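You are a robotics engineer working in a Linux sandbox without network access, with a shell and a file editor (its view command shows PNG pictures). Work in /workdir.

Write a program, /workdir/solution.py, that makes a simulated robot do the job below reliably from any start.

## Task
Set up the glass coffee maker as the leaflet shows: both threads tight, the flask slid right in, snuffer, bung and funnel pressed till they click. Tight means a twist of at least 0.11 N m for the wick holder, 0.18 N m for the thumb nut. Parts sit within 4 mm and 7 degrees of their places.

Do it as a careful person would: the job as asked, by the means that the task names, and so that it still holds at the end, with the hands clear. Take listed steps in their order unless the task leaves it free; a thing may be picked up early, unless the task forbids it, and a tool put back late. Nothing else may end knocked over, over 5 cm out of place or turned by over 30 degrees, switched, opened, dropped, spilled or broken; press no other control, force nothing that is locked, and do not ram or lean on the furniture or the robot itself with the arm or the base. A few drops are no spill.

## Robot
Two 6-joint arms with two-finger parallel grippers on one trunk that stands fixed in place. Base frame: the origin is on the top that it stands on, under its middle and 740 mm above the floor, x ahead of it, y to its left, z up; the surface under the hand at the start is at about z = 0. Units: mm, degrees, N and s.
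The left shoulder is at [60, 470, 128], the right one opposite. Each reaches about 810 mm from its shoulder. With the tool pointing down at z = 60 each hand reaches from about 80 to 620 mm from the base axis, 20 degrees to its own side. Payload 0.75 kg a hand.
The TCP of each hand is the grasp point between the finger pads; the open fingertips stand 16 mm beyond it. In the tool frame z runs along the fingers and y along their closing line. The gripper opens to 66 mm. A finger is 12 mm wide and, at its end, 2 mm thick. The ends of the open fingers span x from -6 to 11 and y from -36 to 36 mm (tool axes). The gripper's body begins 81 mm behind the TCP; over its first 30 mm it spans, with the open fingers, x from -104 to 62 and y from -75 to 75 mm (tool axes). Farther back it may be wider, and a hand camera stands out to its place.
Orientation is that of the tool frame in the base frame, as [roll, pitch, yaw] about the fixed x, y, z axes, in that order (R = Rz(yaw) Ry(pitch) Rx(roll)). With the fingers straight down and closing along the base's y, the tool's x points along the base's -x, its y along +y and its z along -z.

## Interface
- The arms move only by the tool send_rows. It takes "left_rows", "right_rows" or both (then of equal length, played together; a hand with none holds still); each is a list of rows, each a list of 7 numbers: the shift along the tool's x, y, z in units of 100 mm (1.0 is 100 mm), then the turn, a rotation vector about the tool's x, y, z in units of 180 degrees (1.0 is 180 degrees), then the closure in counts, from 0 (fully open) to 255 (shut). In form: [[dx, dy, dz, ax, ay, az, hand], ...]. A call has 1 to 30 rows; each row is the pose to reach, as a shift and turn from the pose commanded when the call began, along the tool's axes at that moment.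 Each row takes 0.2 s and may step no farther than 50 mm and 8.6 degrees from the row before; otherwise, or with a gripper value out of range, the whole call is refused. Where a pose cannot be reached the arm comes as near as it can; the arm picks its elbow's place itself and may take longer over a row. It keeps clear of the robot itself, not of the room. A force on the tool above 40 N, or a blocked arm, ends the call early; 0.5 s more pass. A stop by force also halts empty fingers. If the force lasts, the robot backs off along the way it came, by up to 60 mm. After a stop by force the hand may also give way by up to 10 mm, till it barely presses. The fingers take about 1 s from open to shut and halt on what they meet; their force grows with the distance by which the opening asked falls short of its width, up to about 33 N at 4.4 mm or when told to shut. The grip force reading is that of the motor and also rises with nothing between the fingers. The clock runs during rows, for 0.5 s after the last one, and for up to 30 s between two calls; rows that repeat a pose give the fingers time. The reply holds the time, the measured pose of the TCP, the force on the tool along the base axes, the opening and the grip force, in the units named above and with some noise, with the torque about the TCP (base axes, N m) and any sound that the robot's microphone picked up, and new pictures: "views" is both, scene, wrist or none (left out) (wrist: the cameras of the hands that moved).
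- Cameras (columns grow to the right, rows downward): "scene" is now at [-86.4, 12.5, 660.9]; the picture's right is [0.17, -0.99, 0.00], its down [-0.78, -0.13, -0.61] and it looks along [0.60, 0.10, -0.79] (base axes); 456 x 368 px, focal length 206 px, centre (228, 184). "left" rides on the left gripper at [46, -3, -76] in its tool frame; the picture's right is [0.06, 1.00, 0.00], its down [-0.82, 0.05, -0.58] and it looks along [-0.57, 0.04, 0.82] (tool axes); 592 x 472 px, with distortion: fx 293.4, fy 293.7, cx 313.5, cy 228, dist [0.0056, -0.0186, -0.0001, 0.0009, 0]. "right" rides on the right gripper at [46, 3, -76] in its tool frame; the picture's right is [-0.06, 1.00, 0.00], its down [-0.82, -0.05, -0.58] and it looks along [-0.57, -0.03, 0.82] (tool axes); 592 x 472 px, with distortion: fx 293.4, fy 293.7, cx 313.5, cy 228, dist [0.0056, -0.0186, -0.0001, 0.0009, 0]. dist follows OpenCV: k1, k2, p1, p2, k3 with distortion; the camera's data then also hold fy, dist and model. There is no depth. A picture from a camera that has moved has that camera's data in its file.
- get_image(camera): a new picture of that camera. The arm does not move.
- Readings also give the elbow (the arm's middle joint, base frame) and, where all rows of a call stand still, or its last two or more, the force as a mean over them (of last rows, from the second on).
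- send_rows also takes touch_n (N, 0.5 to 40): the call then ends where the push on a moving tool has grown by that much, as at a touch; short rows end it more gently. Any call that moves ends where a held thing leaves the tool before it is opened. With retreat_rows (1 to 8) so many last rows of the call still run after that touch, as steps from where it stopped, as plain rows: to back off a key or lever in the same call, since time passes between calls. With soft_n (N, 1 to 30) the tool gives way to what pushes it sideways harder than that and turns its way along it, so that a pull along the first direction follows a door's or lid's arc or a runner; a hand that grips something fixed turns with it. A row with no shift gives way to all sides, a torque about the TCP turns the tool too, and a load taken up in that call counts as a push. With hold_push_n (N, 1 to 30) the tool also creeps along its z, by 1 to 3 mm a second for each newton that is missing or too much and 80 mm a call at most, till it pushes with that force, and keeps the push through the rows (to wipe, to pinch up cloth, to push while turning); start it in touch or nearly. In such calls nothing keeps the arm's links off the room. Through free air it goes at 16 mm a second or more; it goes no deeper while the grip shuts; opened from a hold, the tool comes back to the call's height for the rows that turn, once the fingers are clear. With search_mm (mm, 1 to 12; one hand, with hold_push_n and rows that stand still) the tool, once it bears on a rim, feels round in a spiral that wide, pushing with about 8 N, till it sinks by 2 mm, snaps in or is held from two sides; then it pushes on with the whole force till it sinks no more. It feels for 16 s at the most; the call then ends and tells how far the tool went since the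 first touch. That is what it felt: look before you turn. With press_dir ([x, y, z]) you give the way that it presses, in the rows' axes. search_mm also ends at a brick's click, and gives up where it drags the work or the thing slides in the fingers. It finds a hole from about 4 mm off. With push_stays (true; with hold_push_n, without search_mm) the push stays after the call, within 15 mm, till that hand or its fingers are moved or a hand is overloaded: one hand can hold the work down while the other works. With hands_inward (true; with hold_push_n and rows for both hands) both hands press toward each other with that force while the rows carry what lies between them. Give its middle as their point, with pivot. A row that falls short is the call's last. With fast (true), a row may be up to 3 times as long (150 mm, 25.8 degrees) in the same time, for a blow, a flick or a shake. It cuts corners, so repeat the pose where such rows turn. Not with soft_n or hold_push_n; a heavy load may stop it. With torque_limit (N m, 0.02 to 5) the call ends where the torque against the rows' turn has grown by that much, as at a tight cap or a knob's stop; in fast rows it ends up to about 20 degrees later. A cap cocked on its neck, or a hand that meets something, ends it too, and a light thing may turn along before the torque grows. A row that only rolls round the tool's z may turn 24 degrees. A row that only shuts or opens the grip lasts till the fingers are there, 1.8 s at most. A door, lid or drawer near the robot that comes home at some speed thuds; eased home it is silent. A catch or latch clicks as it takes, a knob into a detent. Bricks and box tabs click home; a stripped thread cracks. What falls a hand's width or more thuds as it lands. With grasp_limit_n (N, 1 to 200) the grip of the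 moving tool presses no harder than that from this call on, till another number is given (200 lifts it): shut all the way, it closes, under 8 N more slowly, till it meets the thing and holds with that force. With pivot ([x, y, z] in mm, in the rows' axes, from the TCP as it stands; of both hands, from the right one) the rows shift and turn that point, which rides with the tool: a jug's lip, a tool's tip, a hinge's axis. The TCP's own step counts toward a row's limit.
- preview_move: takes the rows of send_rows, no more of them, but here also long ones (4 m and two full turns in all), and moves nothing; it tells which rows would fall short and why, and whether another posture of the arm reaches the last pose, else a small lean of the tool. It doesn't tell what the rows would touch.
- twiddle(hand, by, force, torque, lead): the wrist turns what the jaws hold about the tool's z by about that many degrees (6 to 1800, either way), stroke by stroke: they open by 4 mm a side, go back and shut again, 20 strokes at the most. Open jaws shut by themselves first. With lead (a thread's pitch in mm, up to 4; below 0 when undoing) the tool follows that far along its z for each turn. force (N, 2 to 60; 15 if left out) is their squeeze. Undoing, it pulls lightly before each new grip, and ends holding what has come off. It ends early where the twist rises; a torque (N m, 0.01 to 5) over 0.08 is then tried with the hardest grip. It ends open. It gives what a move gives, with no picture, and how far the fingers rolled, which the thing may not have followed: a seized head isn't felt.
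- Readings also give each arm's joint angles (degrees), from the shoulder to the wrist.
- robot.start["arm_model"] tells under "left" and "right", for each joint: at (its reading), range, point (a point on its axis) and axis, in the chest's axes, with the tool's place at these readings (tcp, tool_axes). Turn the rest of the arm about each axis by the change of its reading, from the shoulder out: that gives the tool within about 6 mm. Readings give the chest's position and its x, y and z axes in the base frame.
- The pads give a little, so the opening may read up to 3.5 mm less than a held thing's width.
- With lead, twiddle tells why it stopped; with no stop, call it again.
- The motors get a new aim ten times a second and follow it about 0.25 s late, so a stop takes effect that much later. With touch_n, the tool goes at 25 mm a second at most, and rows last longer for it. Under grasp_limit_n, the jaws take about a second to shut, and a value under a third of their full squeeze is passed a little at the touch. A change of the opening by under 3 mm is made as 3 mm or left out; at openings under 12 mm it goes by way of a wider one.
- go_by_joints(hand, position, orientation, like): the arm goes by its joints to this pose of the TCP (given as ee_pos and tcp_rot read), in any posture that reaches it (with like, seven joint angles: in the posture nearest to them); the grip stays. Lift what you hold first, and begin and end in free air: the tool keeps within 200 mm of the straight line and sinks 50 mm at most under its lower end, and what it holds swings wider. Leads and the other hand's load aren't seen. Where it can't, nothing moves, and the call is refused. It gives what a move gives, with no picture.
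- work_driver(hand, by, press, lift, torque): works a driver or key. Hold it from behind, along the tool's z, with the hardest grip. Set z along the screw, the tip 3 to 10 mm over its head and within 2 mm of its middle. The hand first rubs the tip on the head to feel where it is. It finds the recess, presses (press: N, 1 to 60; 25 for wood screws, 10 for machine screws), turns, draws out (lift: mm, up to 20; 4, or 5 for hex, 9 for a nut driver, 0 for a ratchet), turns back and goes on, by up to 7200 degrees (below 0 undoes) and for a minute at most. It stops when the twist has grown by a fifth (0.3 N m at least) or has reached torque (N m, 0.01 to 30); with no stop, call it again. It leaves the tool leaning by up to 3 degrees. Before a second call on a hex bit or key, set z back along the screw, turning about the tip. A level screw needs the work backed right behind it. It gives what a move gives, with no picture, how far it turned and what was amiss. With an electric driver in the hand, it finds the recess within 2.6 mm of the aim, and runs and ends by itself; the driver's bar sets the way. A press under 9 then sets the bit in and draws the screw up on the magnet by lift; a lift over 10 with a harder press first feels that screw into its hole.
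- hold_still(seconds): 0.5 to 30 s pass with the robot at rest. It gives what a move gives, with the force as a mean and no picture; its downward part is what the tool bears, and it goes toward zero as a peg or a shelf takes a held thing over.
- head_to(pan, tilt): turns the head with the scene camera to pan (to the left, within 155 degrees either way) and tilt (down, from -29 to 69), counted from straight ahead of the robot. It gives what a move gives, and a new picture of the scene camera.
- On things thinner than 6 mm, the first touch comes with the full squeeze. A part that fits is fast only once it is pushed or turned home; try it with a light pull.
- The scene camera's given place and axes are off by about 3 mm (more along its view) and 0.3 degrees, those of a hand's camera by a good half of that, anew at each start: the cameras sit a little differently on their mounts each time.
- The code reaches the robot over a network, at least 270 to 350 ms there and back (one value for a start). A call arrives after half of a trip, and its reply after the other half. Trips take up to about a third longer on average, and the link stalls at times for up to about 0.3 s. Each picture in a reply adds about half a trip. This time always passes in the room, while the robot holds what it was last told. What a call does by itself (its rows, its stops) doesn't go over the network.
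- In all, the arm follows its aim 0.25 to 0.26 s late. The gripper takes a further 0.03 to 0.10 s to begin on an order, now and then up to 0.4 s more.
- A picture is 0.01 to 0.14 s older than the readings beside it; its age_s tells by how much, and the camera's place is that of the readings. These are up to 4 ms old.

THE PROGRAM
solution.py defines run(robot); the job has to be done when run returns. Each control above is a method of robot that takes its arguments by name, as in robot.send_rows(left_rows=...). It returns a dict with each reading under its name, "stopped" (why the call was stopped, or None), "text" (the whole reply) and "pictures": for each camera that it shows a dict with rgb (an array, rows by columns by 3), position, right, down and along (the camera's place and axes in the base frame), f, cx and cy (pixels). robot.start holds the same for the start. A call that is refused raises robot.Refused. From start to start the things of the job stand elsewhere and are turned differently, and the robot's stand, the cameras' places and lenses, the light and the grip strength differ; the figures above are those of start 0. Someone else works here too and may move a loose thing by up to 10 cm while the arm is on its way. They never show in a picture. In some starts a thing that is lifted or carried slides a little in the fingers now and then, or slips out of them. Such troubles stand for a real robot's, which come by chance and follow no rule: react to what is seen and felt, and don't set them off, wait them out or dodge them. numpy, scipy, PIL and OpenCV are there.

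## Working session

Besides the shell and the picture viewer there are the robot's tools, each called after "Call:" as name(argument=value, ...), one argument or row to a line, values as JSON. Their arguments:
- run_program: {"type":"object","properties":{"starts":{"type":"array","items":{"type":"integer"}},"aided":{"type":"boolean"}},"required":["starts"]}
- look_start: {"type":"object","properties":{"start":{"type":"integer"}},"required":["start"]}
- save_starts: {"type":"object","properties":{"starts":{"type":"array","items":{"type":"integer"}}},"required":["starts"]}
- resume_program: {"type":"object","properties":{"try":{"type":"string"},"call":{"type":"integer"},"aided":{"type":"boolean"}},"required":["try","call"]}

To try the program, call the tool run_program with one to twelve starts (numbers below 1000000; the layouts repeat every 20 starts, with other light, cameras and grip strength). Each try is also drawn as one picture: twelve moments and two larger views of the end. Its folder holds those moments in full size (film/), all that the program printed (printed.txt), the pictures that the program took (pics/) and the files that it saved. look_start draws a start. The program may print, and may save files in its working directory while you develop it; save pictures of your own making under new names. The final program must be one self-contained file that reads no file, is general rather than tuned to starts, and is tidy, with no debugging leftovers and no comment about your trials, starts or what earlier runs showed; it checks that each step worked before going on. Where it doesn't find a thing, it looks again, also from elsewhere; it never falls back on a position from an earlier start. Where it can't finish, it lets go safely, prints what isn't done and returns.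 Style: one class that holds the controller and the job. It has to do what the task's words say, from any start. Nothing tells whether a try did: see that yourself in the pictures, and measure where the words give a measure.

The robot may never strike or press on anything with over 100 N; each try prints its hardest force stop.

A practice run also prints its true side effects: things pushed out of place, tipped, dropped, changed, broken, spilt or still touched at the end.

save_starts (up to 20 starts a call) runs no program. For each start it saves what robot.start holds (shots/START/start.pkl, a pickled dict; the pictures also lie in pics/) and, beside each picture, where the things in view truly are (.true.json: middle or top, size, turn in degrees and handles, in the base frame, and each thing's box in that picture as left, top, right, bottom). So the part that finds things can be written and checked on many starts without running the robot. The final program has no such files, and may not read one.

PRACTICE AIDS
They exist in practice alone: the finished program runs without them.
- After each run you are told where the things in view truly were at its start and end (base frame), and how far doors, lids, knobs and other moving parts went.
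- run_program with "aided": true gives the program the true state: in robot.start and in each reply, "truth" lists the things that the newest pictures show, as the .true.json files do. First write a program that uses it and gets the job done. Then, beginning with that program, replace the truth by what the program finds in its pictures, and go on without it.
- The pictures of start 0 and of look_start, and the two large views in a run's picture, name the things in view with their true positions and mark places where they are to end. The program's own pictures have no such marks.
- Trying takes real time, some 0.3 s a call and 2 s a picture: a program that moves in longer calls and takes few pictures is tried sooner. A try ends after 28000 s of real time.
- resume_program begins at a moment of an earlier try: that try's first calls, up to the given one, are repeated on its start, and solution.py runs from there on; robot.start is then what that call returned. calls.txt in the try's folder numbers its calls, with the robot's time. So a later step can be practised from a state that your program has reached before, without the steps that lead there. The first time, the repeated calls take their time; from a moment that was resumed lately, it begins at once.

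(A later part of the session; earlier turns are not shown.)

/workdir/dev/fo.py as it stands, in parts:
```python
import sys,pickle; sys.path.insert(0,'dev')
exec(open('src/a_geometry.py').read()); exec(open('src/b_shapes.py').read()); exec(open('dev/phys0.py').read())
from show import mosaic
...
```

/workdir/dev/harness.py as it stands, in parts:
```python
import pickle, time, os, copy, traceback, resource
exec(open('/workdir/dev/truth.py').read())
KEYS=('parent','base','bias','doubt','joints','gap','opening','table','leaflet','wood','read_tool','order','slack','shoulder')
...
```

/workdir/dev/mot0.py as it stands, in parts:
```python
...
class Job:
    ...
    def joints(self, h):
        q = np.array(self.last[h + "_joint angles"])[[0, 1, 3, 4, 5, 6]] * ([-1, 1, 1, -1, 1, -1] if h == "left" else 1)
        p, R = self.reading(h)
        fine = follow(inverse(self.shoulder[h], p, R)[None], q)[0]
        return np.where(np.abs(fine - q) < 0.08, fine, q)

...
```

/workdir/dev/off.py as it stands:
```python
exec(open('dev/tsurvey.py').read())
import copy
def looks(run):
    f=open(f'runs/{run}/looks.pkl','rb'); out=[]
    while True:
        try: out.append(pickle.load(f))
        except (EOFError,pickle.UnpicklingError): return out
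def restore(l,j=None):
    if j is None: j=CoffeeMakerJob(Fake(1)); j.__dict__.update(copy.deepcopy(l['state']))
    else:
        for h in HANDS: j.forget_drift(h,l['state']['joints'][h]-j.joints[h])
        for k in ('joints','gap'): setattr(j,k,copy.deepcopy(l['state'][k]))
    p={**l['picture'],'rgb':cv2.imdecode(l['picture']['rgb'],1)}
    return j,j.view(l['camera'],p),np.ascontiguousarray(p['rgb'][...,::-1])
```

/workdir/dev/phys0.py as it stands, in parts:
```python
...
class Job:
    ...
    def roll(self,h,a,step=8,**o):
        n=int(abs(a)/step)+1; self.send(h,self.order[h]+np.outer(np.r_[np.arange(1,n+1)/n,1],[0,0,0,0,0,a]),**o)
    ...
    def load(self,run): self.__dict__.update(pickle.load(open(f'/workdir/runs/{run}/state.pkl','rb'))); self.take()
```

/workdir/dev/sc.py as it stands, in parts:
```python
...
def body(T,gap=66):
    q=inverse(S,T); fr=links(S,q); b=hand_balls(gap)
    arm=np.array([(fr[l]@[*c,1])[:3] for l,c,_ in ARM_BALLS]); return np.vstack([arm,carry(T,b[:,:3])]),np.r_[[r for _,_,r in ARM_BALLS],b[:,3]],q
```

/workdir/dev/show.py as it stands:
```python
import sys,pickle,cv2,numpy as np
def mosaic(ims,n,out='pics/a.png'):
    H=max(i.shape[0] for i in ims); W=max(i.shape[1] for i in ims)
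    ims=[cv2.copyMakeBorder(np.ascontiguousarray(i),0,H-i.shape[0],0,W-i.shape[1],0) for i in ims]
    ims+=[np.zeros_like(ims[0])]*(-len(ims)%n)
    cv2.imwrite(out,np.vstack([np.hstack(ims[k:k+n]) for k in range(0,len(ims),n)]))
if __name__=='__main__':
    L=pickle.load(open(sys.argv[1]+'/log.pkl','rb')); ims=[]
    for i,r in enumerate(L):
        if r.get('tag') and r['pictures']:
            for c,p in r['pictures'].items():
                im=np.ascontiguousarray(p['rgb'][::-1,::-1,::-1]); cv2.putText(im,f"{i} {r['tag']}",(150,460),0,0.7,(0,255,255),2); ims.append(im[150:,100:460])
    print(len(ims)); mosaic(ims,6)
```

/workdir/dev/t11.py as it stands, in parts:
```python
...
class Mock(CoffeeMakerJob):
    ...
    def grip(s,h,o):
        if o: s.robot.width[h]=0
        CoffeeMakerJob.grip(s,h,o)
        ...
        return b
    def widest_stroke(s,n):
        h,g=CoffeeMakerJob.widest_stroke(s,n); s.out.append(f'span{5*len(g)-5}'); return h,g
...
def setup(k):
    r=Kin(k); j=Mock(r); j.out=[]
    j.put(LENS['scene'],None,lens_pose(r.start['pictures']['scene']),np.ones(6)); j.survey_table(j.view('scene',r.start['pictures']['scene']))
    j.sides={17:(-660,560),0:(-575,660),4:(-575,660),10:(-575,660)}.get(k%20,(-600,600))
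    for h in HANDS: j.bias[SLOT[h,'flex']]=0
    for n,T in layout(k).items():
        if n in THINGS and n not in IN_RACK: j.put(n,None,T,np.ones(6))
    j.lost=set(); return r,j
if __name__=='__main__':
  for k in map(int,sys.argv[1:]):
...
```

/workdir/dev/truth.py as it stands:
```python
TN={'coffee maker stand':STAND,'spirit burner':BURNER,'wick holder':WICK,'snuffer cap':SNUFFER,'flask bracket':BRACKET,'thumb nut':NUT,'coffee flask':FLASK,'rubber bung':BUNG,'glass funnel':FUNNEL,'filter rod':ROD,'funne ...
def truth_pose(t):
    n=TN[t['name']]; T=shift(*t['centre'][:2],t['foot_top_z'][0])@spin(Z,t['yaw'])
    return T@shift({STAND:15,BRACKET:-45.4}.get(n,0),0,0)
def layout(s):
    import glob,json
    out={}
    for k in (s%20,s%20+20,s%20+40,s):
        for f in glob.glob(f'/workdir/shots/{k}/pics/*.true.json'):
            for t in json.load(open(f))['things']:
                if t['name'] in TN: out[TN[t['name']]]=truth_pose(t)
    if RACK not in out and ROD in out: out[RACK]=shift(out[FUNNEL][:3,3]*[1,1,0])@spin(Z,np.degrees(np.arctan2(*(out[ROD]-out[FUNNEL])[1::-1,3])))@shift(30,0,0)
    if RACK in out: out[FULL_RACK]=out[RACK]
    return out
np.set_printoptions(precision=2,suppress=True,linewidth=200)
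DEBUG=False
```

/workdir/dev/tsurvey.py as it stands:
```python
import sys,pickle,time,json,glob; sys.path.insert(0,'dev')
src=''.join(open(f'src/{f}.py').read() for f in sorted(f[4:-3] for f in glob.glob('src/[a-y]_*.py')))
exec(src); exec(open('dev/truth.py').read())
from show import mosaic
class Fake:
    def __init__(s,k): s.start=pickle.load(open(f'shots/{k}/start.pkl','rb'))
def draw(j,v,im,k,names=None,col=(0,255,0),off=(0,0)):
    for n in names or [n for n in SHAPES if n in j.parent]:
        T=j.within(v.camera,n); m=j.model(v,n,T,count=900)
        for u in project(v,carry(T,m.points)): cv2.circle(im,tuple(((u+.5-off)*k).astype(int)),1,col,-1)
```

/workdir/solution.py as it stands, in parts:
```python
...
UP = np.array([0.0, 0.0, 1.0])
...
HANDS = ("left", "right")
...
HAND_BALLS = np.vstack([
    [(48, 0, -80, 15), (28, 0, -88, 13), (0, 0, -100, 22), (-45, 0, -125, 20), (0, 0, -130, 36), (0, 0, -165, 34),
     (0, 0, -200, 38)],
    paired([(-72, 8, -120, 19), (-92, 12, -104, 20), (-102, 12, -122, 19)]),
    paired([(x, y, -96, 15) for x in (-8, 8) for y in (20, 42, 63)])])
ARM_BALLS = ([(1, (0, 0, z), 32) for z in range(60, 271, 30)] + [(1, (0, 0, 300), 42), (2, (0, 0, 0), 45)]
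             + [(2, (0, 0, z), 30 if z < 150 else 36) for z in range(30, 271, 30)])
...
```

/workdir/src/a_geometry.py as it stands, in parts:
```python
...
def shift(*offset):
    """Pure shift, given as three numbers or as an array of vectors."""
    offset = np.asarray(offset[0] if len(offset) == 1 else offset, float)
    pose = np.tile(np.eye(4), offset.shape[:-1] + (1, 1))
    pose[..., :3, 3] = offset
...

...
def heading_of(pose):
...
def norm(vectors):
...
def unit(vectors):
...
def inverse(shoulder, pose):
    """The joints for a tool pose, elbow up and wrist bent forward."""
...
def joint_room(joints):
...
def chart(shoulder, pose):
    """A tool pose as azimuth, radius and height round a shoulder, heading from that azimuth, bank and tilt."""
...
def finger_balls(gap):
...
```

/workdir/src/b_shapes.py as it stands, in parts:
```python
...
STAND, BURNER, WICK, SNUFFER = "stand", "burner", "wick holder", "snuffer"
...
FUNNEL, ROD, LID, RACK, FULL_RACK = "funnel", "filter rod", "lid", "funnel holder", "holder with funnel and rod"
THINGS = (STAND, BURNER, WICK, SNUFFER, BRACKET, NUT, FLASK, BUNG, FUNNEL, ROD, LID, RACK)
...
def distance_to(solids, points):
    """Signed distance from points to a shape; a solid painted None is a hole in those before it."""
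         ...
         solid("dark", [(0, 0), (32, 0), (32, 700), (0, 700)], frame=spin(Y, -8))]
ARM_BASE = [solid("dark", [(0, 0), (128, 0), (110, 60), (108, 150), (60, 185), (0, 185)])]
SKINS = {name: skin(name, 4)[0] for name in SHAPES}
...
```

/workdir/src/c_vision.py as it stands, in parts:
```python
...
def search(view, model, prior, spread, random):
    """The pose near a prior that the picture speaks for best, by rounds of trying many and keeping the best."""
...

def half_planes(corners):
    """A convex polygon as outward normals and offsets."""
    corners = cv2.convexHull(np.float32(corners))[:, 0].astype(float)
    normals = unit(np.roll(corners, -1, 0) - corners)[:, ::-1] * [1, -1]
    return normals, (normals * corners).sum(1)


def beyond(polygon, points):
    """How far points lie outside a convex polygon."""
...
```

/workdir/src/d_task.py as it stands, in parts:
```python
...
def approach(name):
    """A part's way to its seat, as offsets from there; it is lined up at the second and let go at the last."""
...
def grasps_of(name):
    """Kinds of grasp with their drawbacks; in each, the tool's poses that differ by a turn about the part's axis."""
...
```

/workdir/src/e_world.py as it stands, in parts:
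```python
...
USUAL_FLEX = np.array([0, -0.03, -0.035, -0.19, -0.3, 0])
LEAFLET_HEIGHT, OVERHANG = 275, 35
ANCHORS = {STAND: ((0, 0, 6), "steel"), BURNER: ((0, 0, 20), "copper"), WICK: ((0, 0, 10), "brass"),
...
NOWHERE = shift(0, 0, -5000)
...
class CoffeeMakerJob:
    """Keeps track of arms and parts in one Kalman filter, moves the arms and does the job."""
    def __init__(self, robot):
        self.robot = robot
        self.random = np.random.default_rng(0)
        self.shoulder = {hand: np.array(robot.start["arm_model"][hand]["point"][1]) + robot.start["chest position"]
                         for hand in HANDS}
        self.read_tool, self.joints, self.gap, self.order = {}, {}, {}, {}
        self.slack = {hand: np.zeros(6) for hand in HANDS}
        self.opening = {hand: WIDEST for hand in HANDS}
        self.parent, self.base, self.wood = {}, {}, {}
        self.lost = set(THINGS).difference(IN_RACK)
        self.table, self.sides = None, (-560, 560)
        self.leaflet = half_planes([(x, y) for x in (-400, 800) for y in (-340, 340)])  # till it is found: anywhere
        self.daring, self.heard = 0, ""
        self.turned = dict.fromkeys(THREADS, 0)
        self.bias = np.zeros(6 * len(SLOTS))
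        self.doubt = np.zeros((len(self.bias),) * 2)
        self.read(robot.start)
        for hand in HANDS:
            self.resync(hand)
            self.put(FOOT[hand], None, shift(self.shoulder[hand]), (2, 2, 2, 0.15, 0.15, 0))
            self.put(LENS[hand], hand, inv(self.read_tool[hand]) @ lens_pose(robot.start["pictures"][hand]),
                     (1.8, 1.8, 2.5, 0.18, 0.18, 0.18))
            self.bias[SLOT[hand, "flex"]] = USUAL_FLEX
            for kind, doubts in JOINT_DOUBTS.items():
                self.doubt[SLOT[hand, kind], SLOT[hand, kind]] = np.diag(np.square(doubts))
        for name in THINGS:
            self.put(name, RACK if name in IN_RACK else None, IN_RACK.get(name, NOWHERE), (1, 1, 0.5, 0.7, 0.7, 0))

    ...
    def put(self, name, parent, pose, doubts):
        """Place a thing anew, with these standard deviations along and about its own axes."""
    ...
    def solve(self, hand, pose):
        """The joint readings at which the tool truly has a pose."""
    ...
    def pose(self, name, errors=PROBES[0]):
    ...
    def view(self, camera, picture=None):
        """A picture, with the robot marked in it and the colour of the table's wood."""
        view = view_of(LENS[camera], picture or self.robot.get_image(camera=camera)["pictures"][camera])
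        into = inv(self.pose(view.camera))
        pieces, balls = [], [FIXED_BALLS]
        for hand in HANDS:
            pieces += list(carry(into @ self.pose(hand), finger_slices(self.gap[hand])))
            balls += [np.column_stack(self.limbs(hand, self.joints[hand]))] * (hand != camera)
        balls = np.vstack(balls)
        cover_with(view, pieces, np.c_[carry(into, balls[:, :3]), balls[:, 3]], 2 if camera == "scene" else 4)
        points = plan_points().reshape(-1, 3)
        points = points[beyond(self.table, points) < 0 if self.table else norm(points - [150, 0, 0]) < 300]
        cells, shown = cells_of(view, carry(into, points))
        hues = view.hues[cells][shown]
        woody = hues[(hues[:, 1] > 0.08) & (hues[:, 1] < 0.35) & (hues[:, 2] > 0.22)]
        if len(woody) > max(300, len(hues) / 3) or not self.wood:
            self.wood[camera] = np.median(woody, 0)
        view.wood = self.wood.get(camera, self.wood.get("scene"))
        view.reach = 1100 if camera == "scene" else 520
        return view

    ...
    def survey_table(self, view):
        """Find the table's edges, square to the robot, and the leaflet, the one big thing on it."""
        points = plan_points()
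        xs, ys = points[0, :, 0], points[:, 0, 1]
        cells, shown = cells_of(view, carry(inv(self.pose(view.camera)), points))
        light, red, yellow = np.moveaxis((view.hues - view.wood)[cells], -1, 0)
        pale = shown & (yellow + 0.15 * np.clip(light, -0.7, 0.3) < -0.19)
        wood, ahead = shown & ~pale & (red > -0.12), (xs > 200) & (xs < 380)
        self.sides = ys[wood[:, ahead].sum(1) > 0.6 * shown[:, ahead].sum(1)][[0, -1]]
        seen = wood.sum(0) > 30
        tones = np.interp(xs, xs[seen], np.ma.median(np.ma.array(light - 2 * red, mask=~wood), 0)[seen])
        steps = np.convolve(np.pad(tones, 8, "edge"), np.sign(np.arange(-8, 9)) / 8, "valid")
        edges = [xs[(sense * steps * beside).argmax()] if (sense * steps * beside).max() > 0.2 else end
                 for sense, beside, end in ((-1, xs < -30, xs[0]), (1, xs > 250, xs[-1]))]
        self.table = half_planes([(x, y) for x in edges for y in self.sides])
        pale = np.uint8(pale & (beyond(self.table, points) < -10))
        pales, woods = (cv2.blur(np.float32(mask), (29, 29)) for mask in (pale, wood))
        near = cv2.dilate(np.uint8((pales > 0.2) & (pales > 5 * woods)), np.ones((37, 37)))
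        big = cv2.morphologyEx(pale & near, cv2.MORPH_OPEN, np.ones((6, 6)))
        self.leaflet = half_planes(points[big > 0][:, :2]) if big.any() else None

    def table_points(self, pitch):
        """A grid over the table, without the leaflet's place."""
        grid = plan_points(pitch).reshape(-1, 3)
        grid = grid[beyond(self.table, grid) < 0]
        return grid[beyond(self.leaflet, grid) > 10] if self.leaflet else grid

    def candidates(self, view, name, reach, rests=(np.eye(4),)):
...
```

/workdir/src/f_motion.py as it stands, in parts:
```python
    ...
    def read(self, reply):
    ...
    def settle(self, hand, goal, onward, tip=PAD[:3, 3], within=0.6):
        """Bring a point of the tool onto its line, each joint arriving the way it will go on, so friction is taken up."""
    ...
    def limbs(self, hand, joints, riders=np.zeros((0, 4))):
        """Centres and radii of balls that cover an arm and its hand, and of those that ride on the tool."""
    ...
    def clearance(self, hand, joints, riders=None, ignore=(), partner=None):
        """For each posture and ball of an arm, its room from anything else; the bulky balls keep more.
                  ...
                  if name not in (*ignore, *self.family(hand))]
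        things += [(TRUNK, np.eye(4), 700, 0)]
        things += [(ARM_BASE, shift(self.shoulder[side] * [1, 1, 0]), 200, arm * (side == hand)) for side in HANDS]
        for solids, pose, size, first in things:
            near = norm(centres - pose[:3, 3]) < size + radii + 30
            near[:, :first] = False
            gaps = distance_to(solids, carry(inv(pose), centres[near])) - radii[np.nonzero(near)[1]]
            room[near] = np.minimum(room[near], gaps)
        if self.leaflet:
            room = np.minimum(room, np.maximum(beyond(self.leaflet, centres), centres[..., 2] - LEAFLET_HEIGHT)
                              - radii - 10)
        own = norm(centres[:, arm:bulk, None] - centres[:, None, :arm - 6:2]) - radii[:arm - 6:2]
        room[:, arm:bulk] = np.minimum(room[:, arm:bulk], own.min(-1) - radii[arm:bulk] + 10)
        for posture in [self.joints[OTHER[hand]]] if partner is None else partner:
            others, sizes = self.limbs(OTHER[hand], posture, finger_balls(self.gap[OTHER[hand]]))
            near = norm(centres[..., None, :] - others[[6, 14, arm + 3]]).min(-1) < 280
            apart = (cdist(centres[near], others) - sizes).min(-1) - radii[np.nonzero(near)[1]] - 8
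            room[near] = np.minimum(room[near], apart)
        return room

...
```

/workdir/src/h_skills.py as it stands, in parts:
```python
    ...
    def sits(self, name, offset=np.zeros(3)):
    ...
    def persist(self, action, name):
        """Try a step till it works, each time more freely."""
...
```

```bash
cd /workdir; cat > dev/ed.py <<'E'
def sub(path,a,b,n=1):
    path='/workdir/'+path if '/' in path else '/workdir/src/'+path+'.py'
    s=open(path).read(); assert a in s,(path,a); open(path,'w').write(s.replace(a,b,n))
E
python3 - <<'E'
import sys; sys.path.insert(0,'dev')
from ed import sub
sub('d_task','''    return np.outer([STEPS[name].entry + 25, STEPS[name].entry + 3, 12 * (name == ROD)], UP)
''','''    entry = STEPS[name].entry
    return np.outer([entry + (25 if entry < 100 else 15), entry + 3, 24 * (name == ROD)], UP)


def loose_gap(name):
    return max(STEPS[name].width + 11, 24)


def backed(pose, mm):
    """A tool pose drawn back and up."""
    return shift(np.multiply.outer(mm, UP / 2)) @ pose @ shift(np.multiply.outer(mm, -UP / 2))
''')
sub('d_task','RIM, NECK, SPARE_GAP = 32.5, 105, 11','RIM, NECK = 32.5, 105')
sub('d_task','abs(tilt - 5) / 6,','abs(tilt) / 3,')
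sub('d_task','for tilt in range(-30, 61, 10) for turn','for tilt in (-30, -20, -10, 0, 10, 20, 30, 40, 45, 50, 55, 60) for turn')
sub('f_motion','''            room = self.clearance(hand, joints[rows].reshape(-1, 6), **surroundings).reshape(len(rows), -1)
''','''            room = self.clearance(hand, joints[rows].reshape(-1, 6), **surroundings)
            room[:, len(ARM_BALLS) + len(HAND_BALLS):] += 5 * (room[:, len(ARM_BALLS) + len(HAND_BALLS):] > 0)
            room = room.reshape(len(rows), -1)
''')
p='h_skills'
sub(p,"poses[:, -1:] @ shift(0, 0, -30)","backed(poses[:, -1:], 35)")
sub(p,"finger_balls(step.width + SPARE_GAP)","finger_balls(loose_gap(name))")
sub(p,'''poses[:, None] @ shift(np.outer([0, -25, -70], UP)),
                                     riders=''','''backed(poses[:, None], [0, 25, 70]), riders=''')
sub(p,"poses = self.pose(name) @ grasps @ shift(0, 0, -70)","poses = backed(self.pose(name) @ grasps, 70)")
sub(p,"self.settle(hand, goal, goal[:3, 2])","self.settle(hand, goal, unit(goal[:3, 2] - UP))")
sub(p,"self.pose(name) @ grasp @ shift(0, 0, -back))","backed(self.pose(name) @ grasp, back))")
sub(p,"self.grip(hand, STEPS[name].width + SPARE_GAP)","self.grip(hand, loose_gap(name))")
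sub(p,"self.pose(hand) @ shift(0, 0, -35)","backed(self.pose(hand), 35)",9)
sub(p,"finger_balls(STEPS[name].width + SPARE_GAP)","finger_balls(loose_gap(name))")
sub(p,"1), STEPS[name].width + SPARE_GAP","1), loose_gap(name)")
sub(p,"self.pose(name) @ grasps[[middle]] @ shift(0, 0, -35)","backed(self.pose(name) @ grasps[[middle]], 35)")
sub(p,"self.gap[hand] + SPARE_GAP","self.gap[hand] + 15")
sub(p,"- abs(tilt) / 3 +","- abs(tilt) +")
sub(p,'''    def slide_in(self, hand, name):
        """Move a part along its way in, in short steps; true unless it catches on something."""
        way = approach(name)
''','''    def way_in(self, hand, name):
        """A held part's approach; the rod is let go as low as the fingers reach into the funnel."""
        way = approach(name)
        if name == ROD:
            lower = way[-1] - np.outer(np.arange(2, 18, 2), UP)
            room = self.clearance(hand, self.solve(hand, self.aim(hand, name, lower)), finger_balls(loose_gap(name)))
            way[-1] -= 2 * UP * (room.min(1) > 3).sum()
        return way

    def slide_in(self, hand, name, way):
        """Move a part along its way in, in short steps; true unless it catches on something."""
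''')
sub(p,'''        above, self.heard = self.pose(hand), ""
        fitted = self.slide_in(hand, name) and''','''        above, way, self.heard = self.pose(hand), self.way_in(hand, name), ""
        fitted = self.slide_in(hand, name, way) and''')
sub(p,"self.sits(name, approach(name)[-1])","self.sits(name, way[-1])")
sub(p,"shift(-UP * approach(name)[-1, 2])","shift(-UP * way[-1, 2])")
E
export OMP_NUM_THREADS=1 OPENBLAS_NUM_THREADS=1; (python3 dev/t11.py 1 0 17 > /tmp/a.txt &  python3 dev/t11.py 9 4 2 > /tmp/b.txt; wait); cat /tmp/a.txt /tmp/b.txt | uniq | cut -c1-200
```

```text
== layout 1
  burner    40s   1cpu go_o r t-10 c39 | line r t-10 c18 | peer l t55 c13 d187 el16
  wick ho  173s   3cpu go_o l t-10 c28 | line l t-10 c8 | peer r t55 c12 d187 el16 | span145 | scre r t-10 c0
  snuffer   47s   2cpu go_o r t-20 c34 | line r t-20 c13 | peer l t55 c8 d150 el16
  bracket   47s   1cpu go_o r t-10 c30 | line r t-10 c11 | peer l t65 c23 d187 el6
  thumb n  299s   3cpu go_o r t-30 c21 | line r t-30 c1 | peer l t55 c4 d150 el16 | span220 | hold l t50 c11 | scre r t0 c0
  flask     56s   1cpu go_o l t10 c40 | line l t10 c19 | peer r t45 c18 d187 el26
  bung      43s   1cpu go_o l t-10 c28 | line l t-10 c18 | peer r t55 c15 d187 el16
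  funnel    75s   1cpu go_o l t40 c24 | line l t40 c2 | peer r t55 c6 d150 el16
  filter    69s   1cpu go_o l t40 c24 | line l t40 c4 | peer r t55 c7 d150 el16
  lid       43s   1cpu go_o l t-30 c16 | line l t-30 c0 | peer r t65 c13 d150 el6
total 892 361 15
== layout 0
burner: no clear way for the left arm
FAIL gave up on the burner []
total 9 3 1
== layout 17
  burner    44s   2cpu go_o l t-10 c39 | line l t-10 c18 | peer r t45 c17 d187 el26
  wick ho  172s   3cpu go_o l t-10 c28 | line l t-10 c8 | peer r t45 c15 d188 el26 | span140 | scre l t-10 c0
  snuffer   38s   1cpu go_o l t-20 c34 | line l t-20 c13 | peer r t45 c15 d188 el26
  bracket   48s   1cpu go_o l t-10 c31 | line l t-10 c11 | peer r t45 c28 d187 el26
  thumb n  294s   4cpu go_o l t-20 c16 | line l t-20 c1 | peer r t45 c12 d150 el26 | span220 | hold r t50 c10 | scre l t0 c0
  flask     61s   1cpu go_o r t10 c40 | line r t10 c19 | peer l t45 c25 d187 el25
  bung      56s   3cpu go_o r t-10 c28 | line r t-10 c18 | peer l t75 c14 d150 el-4
  funnel    79s   2cpu go_o r t40 c22 | line r t40 c0 | peer l t55 c9 d150 el15
  filter    71s   2cpu go_o r t40 c24 | line r t40 c4 | peer l t55 c7 d150 el15
  lid       48s   1cpu go_o r t-20 c14 | line r t-20 c1 | peer l t55 c11 d150 el15
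total 912 363 18
== layout 9
  burner    40s   1cpu go_o r t-10 c39 | line r t-10 c18 | peer l t55 c14 d187 el16
  wick ho  175s   2cpu go_o r t-10 c28 | line r t-10 c8 | peer l t65 c12 d150 el6 | span140 | scre r t-10 c0
  snuffer   38s   1cpu go_o r t-20 c34 | line r t-20 c13 | peer l t55 c7 d150 el16
  bracket   50s   1cpu go_o r t-10 c30 | line r t-10 c11 | peer l t55 c23 d188 el16
  thumb n  281s   3cpu go_o r t-20 c16 | line r t-20 c2 | peer l t55 c7 d150 el16 | span220 | hold l t50 c12 | scre r t0 c0
  flask     56s   1cpu go_o l t10 c40 | line l t10 c19 | peer r t45 c17 d187 el26
  bung      49s   1cpu go_o l t-10 c28 | line l t-10 c18 | peer r t55 c13 d187 el16
  funnel    67s   1cpu go_o l t40 c23 | line l t40 c1 | peer r t55 c6 d150 el16
  filter    70s   2cpu go_o l t40 c24 | line l t40 c4 | peer r t55 c7 d150 el16
  lid       44s   2cpu go_o l t-30 c16 | line l t-30 c0 | peer r t55 c5 d150 el16
total 869 349 14
== layout 4
burner: no clear way for the left arm
FAIL gave up on the burner []
total 8 3 3
== layout 2
  burner    41s   2cpu go_o r t-10 c39 | line r t-10 c18 | peer l t65 c29 d150 el6
  wick ho  161s   3cpu go_o r t-10 c28 | line r t-10 c8 | peer l t55 c34 d240 el16 | span140 | scre r t-10 c0
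  snuffer   37s   1cpu go_o r t-20 c34 | line r t-20 c13 | peer l t55 c18 d188 el16
bracket: no clear way for the left arm
FAIL gave up on the bracket []
total 246 104 7
```

```bash
cd /workdir; python3 - <<'E'
import sys; sys.path.insert(0,'dev')
from ed import sub
sub('d_task','abs(tilt) / 3,','max(tilt / 4, -tilt / 2),')
E
cat > dev/t12.py <<'E'
exec(open('dev/t11.py').read().split("if __name__")[0])
def why(j,h,P,**kw):
    q=j.solve(h,P); jr=joint_room(q).min(-1); room=j.clearance(h,q.reshape(-1,6),**kw).reshape(*q.shape[:2],-1); cl=room.min((1,2))
    b=np.argmax(np.minimum(jr,2)*3+cl); return f"jr{jr[b]:.0f} cl{cl[b]:.1f} ball{np.unravel_index(room[b].argmin(),room[b].shape)} t{chart(j.shoulder[h],P[b,0])[5]:.0f}".replace('np.int64','')
for k,name in eval(sys.argv[1]):
    r,j=setup(k)
    for n in STEPS:
        if n==name: break
        j.put(n,STEPS[n].base,STEPS[n].seat,np.ones(6))
    print('layout',k,name,j.pose(name)[:3,3],heading_of(j.pose(name)).round(),'stand',j.pose(STAND)[:3,3],heading_of(j.pose(STAND)).round(),'leaf',[round(-beyond(j.leaflet,j.pose(n)[:3,3])) for n in(name,STAND)] if j.leaflet else None)
    G=np.vstack([g for _,g in grasps_of(name)]); st=STEPS[name]
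    for h in HANDS:
        print(' ',h,'pick',why(j,h,backed((j.pose(name)@G)[:,None],[0,25,70]),riders=finger_balls(min(st.width+24,66)),partner=[]),'| place',why(j,h,j.pose(st.base)@shift(approach(name))@st.seat@G[:,None],riders=finger_balls(loose_gap(name)),partner=[],ignore=[name]))
E
python3 dev/t12.py "[(0,BURNER),(4,BURNER),(2,BRACKET)]"; python3 - <<'E'
import re
s=open('/workdir/dev/t11.py').read()
s=s.replace("    def widest_stroke(s,n):","""    def persist(s,a,n):
        def b(n):
            try: a(n)
            except RuntimeError as e:
                import traceback; raise RuntimeError(str(e)+' in '+traceback.extract_tb(e.__traceback__)[2].name+'/'+traceback.extract_tb(e.__traceback__)[-3].name)
        return CoffeeMakerJob.persist(s,b,n)
    def widest_stroke(s,n):""")
open('/workdir/dev/t11.py','w').write(s)
E
python3 dev/t11.py 0 | uniq
```

```text
layout 0 burner [502. -86.   0.] 71.0 stand [455.35  69.82   0.  ] 81.0 leaf [-223, -183]
  left pick jr9 cl-20.7 ball((1), (39)) t55 | place jr2 cl4.0 ball((2), (44)) t-30
  right pick jr17 cl-3.8 ball((0), (9)) t60 | place jr19 cl-51.8 ball((2), (10)) t60
layout 4 burner [ 567. -149.    0.] 89.0 stand [419.04  81.24   0.  ] 62.0 leaf [-280, -118]
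  left pick jr-13 cl-7.9 ball((0), (9)) t60 | place jr23 cl-3.5 ball((0), (13)) t-30
  right pick jr10 cl6.3 ball((0), (44)) t10 | place jr18 cl-11.7 ball((0), (51)) t55
layout 2 bracket [ 112.79 -348.39    0.  ] 91.0 stand [167.88 -11.82   0.  ] 71.0 leaf [-232, -229]
  left pick jr-6 cl-52.0 ball((0), (9)) t10 | place jr20 cl7.1 ball((2), (44)) t-20
  right pick jr26 cl-10.2 ball((0), (52)) t-30 | place jr38 cl7.1 ball((2), (52)) t10
== layout 0
burner: no clear way for the left arm in pick/go_over
FAIL gave up on the burner []
total 9 3 2
```

```bash
cd /workdir; grep -l preview dev/*.py; for f in $(grep -l preview dev/e*.py); do echo "## $f"; cat $f | cut -c1-260; done; grep -l -i "itself" runs/*/printed.txt; python3 - <<'E'
exec(open('dev/tsurvey.py').read())
for k in range(20):
    L=layout(k); out=[]
    for n in THINGS:
        if n in L:
            d=min(norm(L[n][:2,3]-[60,s*470]) for s in(1,-1)); t=norm(L[n][:2,3])
            if d<185: out.append(f'{n} {d:.0f}')
            if t<130: out.append(f'{n} T{t:.0f}')
    print(k,out)
E
```

```text
dev/e5.py
## dev/e5.py

def run(robot):
    j=Job(robot); h='right'; D=[]; rng=np.random.default_rng(0); S=j.shoulder[h]; j.walls=[]
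    try:
        j.travel('left',hand_pose([300,480,300],0,0)); j.travel(h,hand_pose([330,-330,250],27,0)); j.parent={}
        while len(D)<260:
            kind='base' if len(D)<180 else 'trunk'
            head=rng.uniform(-180,180); tilt=rng.choice([0,0,rng.uniform(-50,70)]); z=rng.choice([20,20,rng.uniform(20,250)])
            if kind=='base': az=rng.uniform(-20,110); c=S*[1,1,0]; r0,r1=330,40
            else: az=rng.uniform(-130,0); c=np.zeros(3); r0,r1=260,0
            u=np.array([np.cos(np.radians(az)),np.sin(np.radians(az)),0])
            A=hand_pose(c+u*r0+z*UP,head,tilt); B=hand_pose(c+u*r1+z*UP,head,tilt)
            q=inverse(S,A)
            if joint_room(q)<5 or j.clearance(h,q[None])[0]<8: continue
            Q=inverse(S,line(A,B,4,3)); ok=np.logical_and.accumulate(joint_room(Q)>-3)
            if j.clearance(h,Q[ok]).min()>12: continue
            B=links(S,Q[ok][-1])[6]
            way=np.linspace(j.order[h],q,9)[1:]
            if j.clearance(h,way).min()<8: continue
            P=np.concatenate([links(S,way)[:,6],B[None]]); st=six_of(inv(links(S,j.order[h])[6])@P)/np.repeat([100,180],3)
            try: r=robot.preview_move(right_rows=[[*map(float,s),0] for s in st])
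            except robot.Refused as e: print(e); continue
            D.append((kind,A,B,r['text']))
            if len(D)<4: print(r['text'])
    finally: pickle.dump(D,open('D.pkl','wb'))
0 []
1 ['thumb nut 141']
2 ['bracket 133']
3 []
4 []
5 ['thumb nut 184', 'filter rod 184']
6 []
7 ['bracket 139']
8 ['bracket 179', 'filter rod 177']
9 ['thumb nut 165', 'filter rod 164']
10 []
11 ['lid 182']
12 ['bracket 172']
13 ['thumb nut 132', 'filter rod 162']
14 []
15 ['bracket 147']
16 ['filter rod 155']
17 ['burner T128', 'wick holder T110', 'thumb nut 176', 'bung T106', 'lid 157']
18 ['thumb nut 182']
19 ['thumb nut 151', 'lid 183']
```

```bash
cd /workdir; ls runs/*/D.pkl; python3 - <<'E'
exec(open('dev/tsurvey.py').read())
import re
for f in glob.glob('runs/*/D.pkl'):
    D=pickle.load(open(f,'rb'))
    if D[0][0]!='base': continue
    print(f,len(D)); print(D[0][3][:600]); print(D[1][3][:600])
    from collections import Counter
    print(Counter(re.sub(r'-?[\d.]+','#',d[3])[:250] for d in D).most_common(6))
E
cat dev/an3.py | head -30; cat dev/an4.py | head -30
```

```text
runs/011_start1/D.pkl
runs/020_start1/D.pkl
runs/020_start1/D.pkl 260
right hand would fall short: row 9 (row 9: the arm would meet the robot's body; short by 34.0 mm and 0.0 degrees; no clear posture reaches the last pose from here; it does with the tool turned by [12.0, -7.0, -6.0] degrees about the base axes)
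right hand would fall short: row 9 (row 9: the arm would meet the robot's body; short by 113.0 mm and 0.0 degrees; no clear posture reaches the last pose from here)
[("right hand would fall short: row # (row #: the arm would meet the robot's body; short by # mm and # degrees; no clear posture reaches the last pose from here)", 209), ('every row is in reach', 20), ("right hand would fall short: row # (row #: the arm would meet the robot's body; short by # mm and # degrees; no clear posture reaches the last pose from here; it does with the tool turned by [#, #, #] degrees about the base axes)", 13), ('right hand would fall short: row #, # (row #: joint # at its end (# is at the shoulder); short by # mm and # degrees; no clear posture reaches the last pose from here)', 10), ('right hand would fall short: row #, #, # (row #: joint # at its end (# is at the shoulder); short by # mm and # degrees; no clear posture reaches the last pose from here)', 3), ('right hand would fall short: row #, #, # (row #: joint # at its end (# is at the shoulder); short by # mm and # degrees; another posture of the arm reaches the last pose)', 2)]
import sys; sys.path.insert(0,'dev')
from kin import *
np.set_printoptions(precision=3,suppress=True,linewidth=200)
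L=pickle.load(open('runs/004_start1/log.pkl','rb'))
for hh in ('left','right'):
  X=[];Y=[];Q=[]
  for i,r in enumerate(L[1:]):
    if r.get('hand')!=hh: continue
    h=hh; p,R=r['cmd'][h]
    pm=np.array(r[h+'_ee_pos']); Rm=Rot.from_euler('xyz',r[h+'_tcp_rot'],degrees=True).as_matrix()
    q=qint(h,r[h+'_joint angles']); qc=ik(h,p,R,q); qm=ik(h,pm,Rm,q)
    J=jac(h,qm); W=np.r_[np.array(r[h+'_force'])/1000,r[h+'_torque']]
    X.append(J.T@W); Y.append(qm-qc); Q.append(q)
  X=np.array(X);Y=np.array(Y)
  for j in range(6):
    A=np.c_[X[:,j],np.ones(len(X))]; c=np.linalg.lstsq(A,Y[:,j],rcond=None)[0]
    print(hh,j,c,np.std(A@c-Y[:,j]).round(3),'range',np.percentile(Y[:,j],[10,90]),np.percentile(X[:,j],[10,90]))
# sag in other postures
L=pickle.load(open('runs/005_start1/log.pkl','rb'))
print([l for l in L[31]['text'].split('\n') if 'reach' in l])
import sys; sys.path.insert(0,'dev')
from mot0 import *
np.set_printoptions(precision=1,suppress=True,linewidth=200)
L=pickle.load(open('runs/006_start1/log.pkl','rb'))
for i,r in enumerate(L[:45]):
    if 'hand' in r:
        h=r['hand']; print(i,h,r['clock'],r[h+'_joint angles'],r[h+'_ee_pos'],r.get('tag'),'ODD' if r.get('odd') else '', [t['centre'] for t in r['truth'] if t['name']=='thumb nut'])
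```

```bash
cd /workdir; cat > dev/t13.py <<'E'
exec(open('dev/t11.py').read().split("if __name__")[0])
import re
D=pickle.load(open('runs/020_start1/D.pkl','rb')); S=np.array([60,-470,128.]); r,j=setup(1); j.bias*=0
rows=[]
for kind,A,B,t in D:
    m=re.search(r"meet the robot's body; short by ([\d.]+)",t)
    if kind!='base' or not m: continue
    d=float(m.group(1)); T=shift(unit((A-B)[:3,3])*d)@B; c,rad=j.limbs('right',inverse(S,T),finger_balls(66)); c=c[19:]-S*[1,1,0]; rad=rad[19:]
    g=distance_to(ARM_BASE,c)-rad; ch=chart(S,T)
    rows.append((ch[1],ch[0],ch[2]+128,ch[3],ch[5],g[:25].min(),g[25:].min(),g.argmin(),*c[25:][g[25:].argmin()][[2]],norm(c[25:][g[25:].argmin()][:2])-rad[25:][g[25:].argmin()]))
rows=np.array(rows); print('r az z head tilt bulk finger argmin fz fr'); print(rows[rows[:,6]<rows[:,5]+5][np.argsort(rows[rows[:,6]<rows[:,5]+5][:,0])].round(0)[:40]); print(np.percentile(rows[:,5],[5,25,50,75,95]))
E
python3 dev/t13.py
```

```text
r az z head tilt bulk finger argmin fz fr
[[  56.   78.  162. -109.   24.   42.  -41.   49.  146.   25.]
 [  62.   65.  178.  117.   37.   50.  -25.   33.  162.   31.]
 [  64.   29.  144.  -23.   -0.   24.  -51.   49.  130.   51.]
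 [  65.   -6.  158.   93.   14.   42.  -45.   33.  142.   30.]
 [  66.   29.  151.  -61.   -0.   31.  -50.   41.  137.   41.]
 [  71.   95.  129. -154.   -0.   25.  -52.   42.  121.   57.]
 [  78.   -1.  137.  -60.    0.   20.  -60.   49.  124.   44.]
 [  78.   92.  138.  -91.    0.   34.  -59.   49.  124.   43.]
 [  82.  106.  140.  -78.  -26.   25.  -57.   41.  125.   46.]
 [  83.   87.  106.  -14.  -25.    5.  -41.   49.   96.   68.]
 [  87.   55.  113.   21.   -0.   -7.  -43.   37.  132.   63.]
 [  88.   78.  134.   76.    0.   28.  -58.   33.  120.   51.]
 [  89.   90.  126. -132.    0.   23.  -50.   43.  126.   58.]
 [  90.   84.  132.   53.   -0.   17.  -52.   34.  124.   57.]
 [  92.  100.  152.   48.   23.   11.  -35.   33.  137.   67.]
 [  93.   69.  180. -111.   70.   32.  -16.   49.  169.   56.]
 [  97.   46.  119.   51.  -35.   29.  -49.   33.  112.   61.]
 [  98.   79.  123.   66.   21.    3.  -51.   36.  127.   55.]
 [  98.   88.  124.   60.    0.   16.  -49.   35.  123.   60.]
 [ 103.  101.  109.   86.    0.    5.  -49.   37.  128.   59.]
 [ 104.   90.  112.  -85.   12.    5.  -48.   53.  128.   60.]
 [ 104.   36.  112.   73.    0.    8.  -48.   36.  120.   61.]
 [ 105.  106.  159.   59.   36.   14.  -25.   33.  143.   77.]
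 [ 106.   11.  107.  -79.    0.    3.  -48.   53.  126.   61.]
 [ 106.   21.  110.  -83.  -29.    1.  -44.   52.  123.   65.]
 [ 107.   -5.  111.   66.  -26.   14.  -41.   36.  123.   68.]
 [ 110.   48.  117.   73.  -48.   10.  -38.   34.  117.   70.]
 [ 113.   61.  102.    9.   -0.  -13.  -17.   38.  135.   92.]
 [ 130.   67.   26. -144.   47.    9.  -21.   41.   19.  100.]
 [ 131.   66.   27. -147.   35.   -7.  -19.   41.   17.  103.]
 [ 134.   49.   26.  -15.  -37.   20.   -9.   49.   20.  113.]
 [ 136.   66.   24. -130.   60.   33.  -22.   41.   21.   99.]
 [ 138.   72.   27.  -26.  -23.    3.   -9.   49.   17.  113.]
 [ 138.   79.  105.   79.    0.    8.  -20.   38.  138.   89.]
 [ 138.   33.   26. -148.   40.    5.  -12.   41.   18.  110.]
 [ 139.   77.   29.  -36.  -47.   36.  -14.   49.   25.  106.]
 [ 140.    5.   28.   26.  -36.   24.   -8.   33.   21.  113.]
 [ 141.   49.  101. -118.    0.    9.  -18.   47.  149.   86.]
 [ 144.  -18.   88. -132.    0.    6.  -15.   47.  136.   94.]
 [ 147.   91.  103.   90.    0.   11.  -12.   31.  151.   94.]]
[-28.18  -9.75  -1.67   6.42  31.16]
```

```bash
cd /workdir; python3 - <<'E'
import sys; sys.path.insert(0,'dev')
from ed import sub
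s=open('src/c_vision.py').read()
a=s.index('def half_planes')
s=s[:a]+'''def prism(corners, apex=(0, 0, 1e9)):
    """The planes (outward normal, offset) that rise from round some points of the table, straight up or to an apex."""
    corners = cv2.convexHull(np.float32(corners)[:, :2].copy())[:, 0].astype(float)
    corners = np.c_[corners, np.zeros(len(corners))]
    normals = unit(np.cross(np.roll(corners, -1, 0) - corners, apex - corners))
    return np.c_[normals, (normals * corners).sum(1)]


def beyond(planes, points):
    """How far points lie outside a convex body."""
    return (points @ planes[:, :3].T - planes[:, 3]).max(-1)
'''
open('src/c_vision.py','w').write(s)
p='e_world'
sub(p,'''        self.table, self.sides = None, (-560, 560)
        self.leaflet = half_planes([(x, y) for x in (-400, 800) for y in (-340, 340)])  # till it is found: anywhere
''','''        self.sides = (-560, 560)
        self.table = prism([(x, y) for x in (-50, 380) for y in (-340, 340)])
        self.leaflet = np.vstack([self.table + [0, 0, 0, 20], LEAFLET_TOP])  # till it is found it may be anywhere
''')
sub(p,"LEAFLET_HEIGHT, OVERHANG = 275, 35","LEAFLET_TOP, OVERHANG = (0, 0, 1, 275), 35")
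sub(p,"points[beyond(self.table, points) < 0 if self.table else norm(points - [150, 0, 0]) < 300]","points[beyond(self.table, points) < 0]")
sub(p,"self.table = half_planes(","self.table = prism(")
sub(p,'''        big = cv2.morphologyEx(pale & near, cv2.MORPH_OPEN, np.ones((6, 6)))
        self.leaflet = half_planes(points[big > 0][:, :2]) if big.any() else None
''','''        hidden = points[cv2.morphologyEx(pale & near, cv2.MORPH_OPEN, np.ones((6, 6))) > 0]
        self.leaflet = np.array([(0, 0, 1, NOWHERE[2, 3])])
        if len(hidden):
            eye, cut = self.pose(view.camera)[:3, 3], hidden[beyond(self.table, hidden) > -25]
            self.leaflet = np.vstack([prism(hidden), prism(np.vstack([hidden, 2 * cut - eye]), eye), LEAFLET_TOP])
''')
sub(p,'''        grid = grid[beyond(self.table, grid) < 0]
        return grid[beyond(self.leaflet, grid) > 10] if self.leaflet else grid
''','''        return grid[(beyond(self.table, grid) < 0) & (beyond(self.leaflet, grid) > 10)]
''')
sub('f_motion','''        if self.leaflet:
            room = np.minimum(room, np.maximum(beyond(self.leaflet, centres), centres[..., 2] - LEAFLET_HEIGHT)
                              - radii - 10)
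''','''        room = np.minimum(room, beyond(self.leaflet, centres) - radii - 10)
''')
sub('b_shapes','(128, 0), (110, 60)','(116, 0), (110, 60)')
sub('dev/t12.py'," if j.leaflet else None","")
E
export OMP_NUM_THREADS=1 OPENBLAS_NUM_THREADS=1; python3 dev/t12.py "[(0,BURNER),(4,BURNER),(10,BURNER),(2,BRACKET)]"; cat > dev/t14.py <<'E'
exec(open('dev/off.py').read())
for r in ('037_start1','037_start17','037_start20','037_start9'):
    l=looks(r)[0]; k=int(r.split('start')[1]); l['state'].pop('table'); l['state'].pop('leaflet'); j,v,im=restore(l); j.survey_table(v)
    print(r,j.sides,j.table.round().tolist(),len(j.leaflet),[t for t in l['truth'] if t['name']=='leaflet'])
    g=np.mgrid[-400:800:5,-700:700:5,:1].reshape(3,-1).T
    for z in (0,100,200,265):
        p=g[beyond(j.leaflet,g+z*UP)<0]; print('  z',z,p.min(0)[:2] if len(p) else '',p.max(0)[:2] if len(p) else '')
E
python3 dev/t14.py
```

```text
layout 0 burner [502. -86.   0.] 71.0 stand [455.35  69.82   0.  ] 81.0 leaf [-223, -182]
  left pick jr11 cl-18.3 ball((1), (33)) t55 | place jr32 cl4.0 ball((2), (44)) t-30
  right pick jr19 cl6.3 ball((0), (44)) t10 | place jr17 cl-11.1 ball((2), (9)) t50
layout 4 burner [ 567. -149.    0.] 89.0 stand [419.04  81.24   0.  ] 62.0 leaf [-279, -117]
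  left pick jr-7 cl-0.8 ball((0), (60)) t-30 | place jr33 cl4.0 ball((2), (44)) t-30
  right pick jr10 cl6.3 ball((0), (44)) t10 | place jr18 cl-11.7 ball((0), (51)) t55
layout 10 burner [ 575. -164.    0.] 100.0 stand [417.12  45.18   0.  ] 109.0 leaf [-290, -103]
  left pick jr-8 cl-9.5 ball((0), (6)) t-30 | place jr2 cl4.0 ball((2), (60)) t-30
  right pick jr12 cl6.3 ball((0), (44)) t10 | place jr8 cl2.8 ball((2), (52)) t20
layout 2 bracket [ 112.79 -348.39    0.  ] 91.0 stand [167.88 -11.82   0.  ] 71.0 leaf [-232, -229]
  left pick jr-6 cl-52.0 ball((0), (9)) t10 | place jr20 cl7.1 ball((2), (44)) t-20
  right pick jr26 cl-0.7 ball((0), (52)) t-30 | place jr38 cl7.1 ball((2), (52)) t10
037_start1 [-615.  615.] [[0.0, 1.0, 0.0, 615.0], [-1.0, 0.0, 0.0, 400.0], [0.0, -1.0, 0.0, 615.0], [1.0, -0.0, 0.0, 425.0]] 31 []
  z 0 [-280 -265] [-90 320]
  z 100 [-255 -225] [-90 270]
  z 200 [-225 -185] [-90 220]
  z 265 [-205 -155] [-95 190]
037_start17 [-660.  560.] [[0.0, 1.0, 0.0, 560.0], [-1.0, 0.0, 0.0, 70.0], [0.0, -1.0, 0.0, 660.0], [1.0, -0.0, 0.0, 800.0]] 29 []
  z 0 [ 390 -215] [785 355]
  z 100 [ 385 -215] [785 355]
  z 200 [ 385 -215] [785 355]
  z 265 [ 385 -215] [785 355]
037_start20 [-570.  665.] [[0.0, 1.0, 0.0, 665.0], [-1.0, 0.0, 0.0, 230.0], [0.0, -1.0, 0.0, 570.0], [1.0, -0.0, 0.0, 670.0]] 27 []
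  z 0 [  80 -295] [280 120]
  z 100 [  75 -250] [225 105]
  z 200 [  80 -205] [165  85]
  z 265 [  80 -175] [125  70]
037_start9 [-615.  615.] [[0.0, 1.0, 0.0, 615.0], [-1.0, 0.0, 0.0, 400.0], [0.0, -1.0, 0.0, 615.0], [1.0, -0.0, 0.0, 420.0]] 39 []
  z 0 [-350 -260] [-85 380]
  z 100 [-315 -220] [-85 325]
  z 200 [-275 -180] [-90 265]
  z 265 [-250 -155] [-90 225]
```

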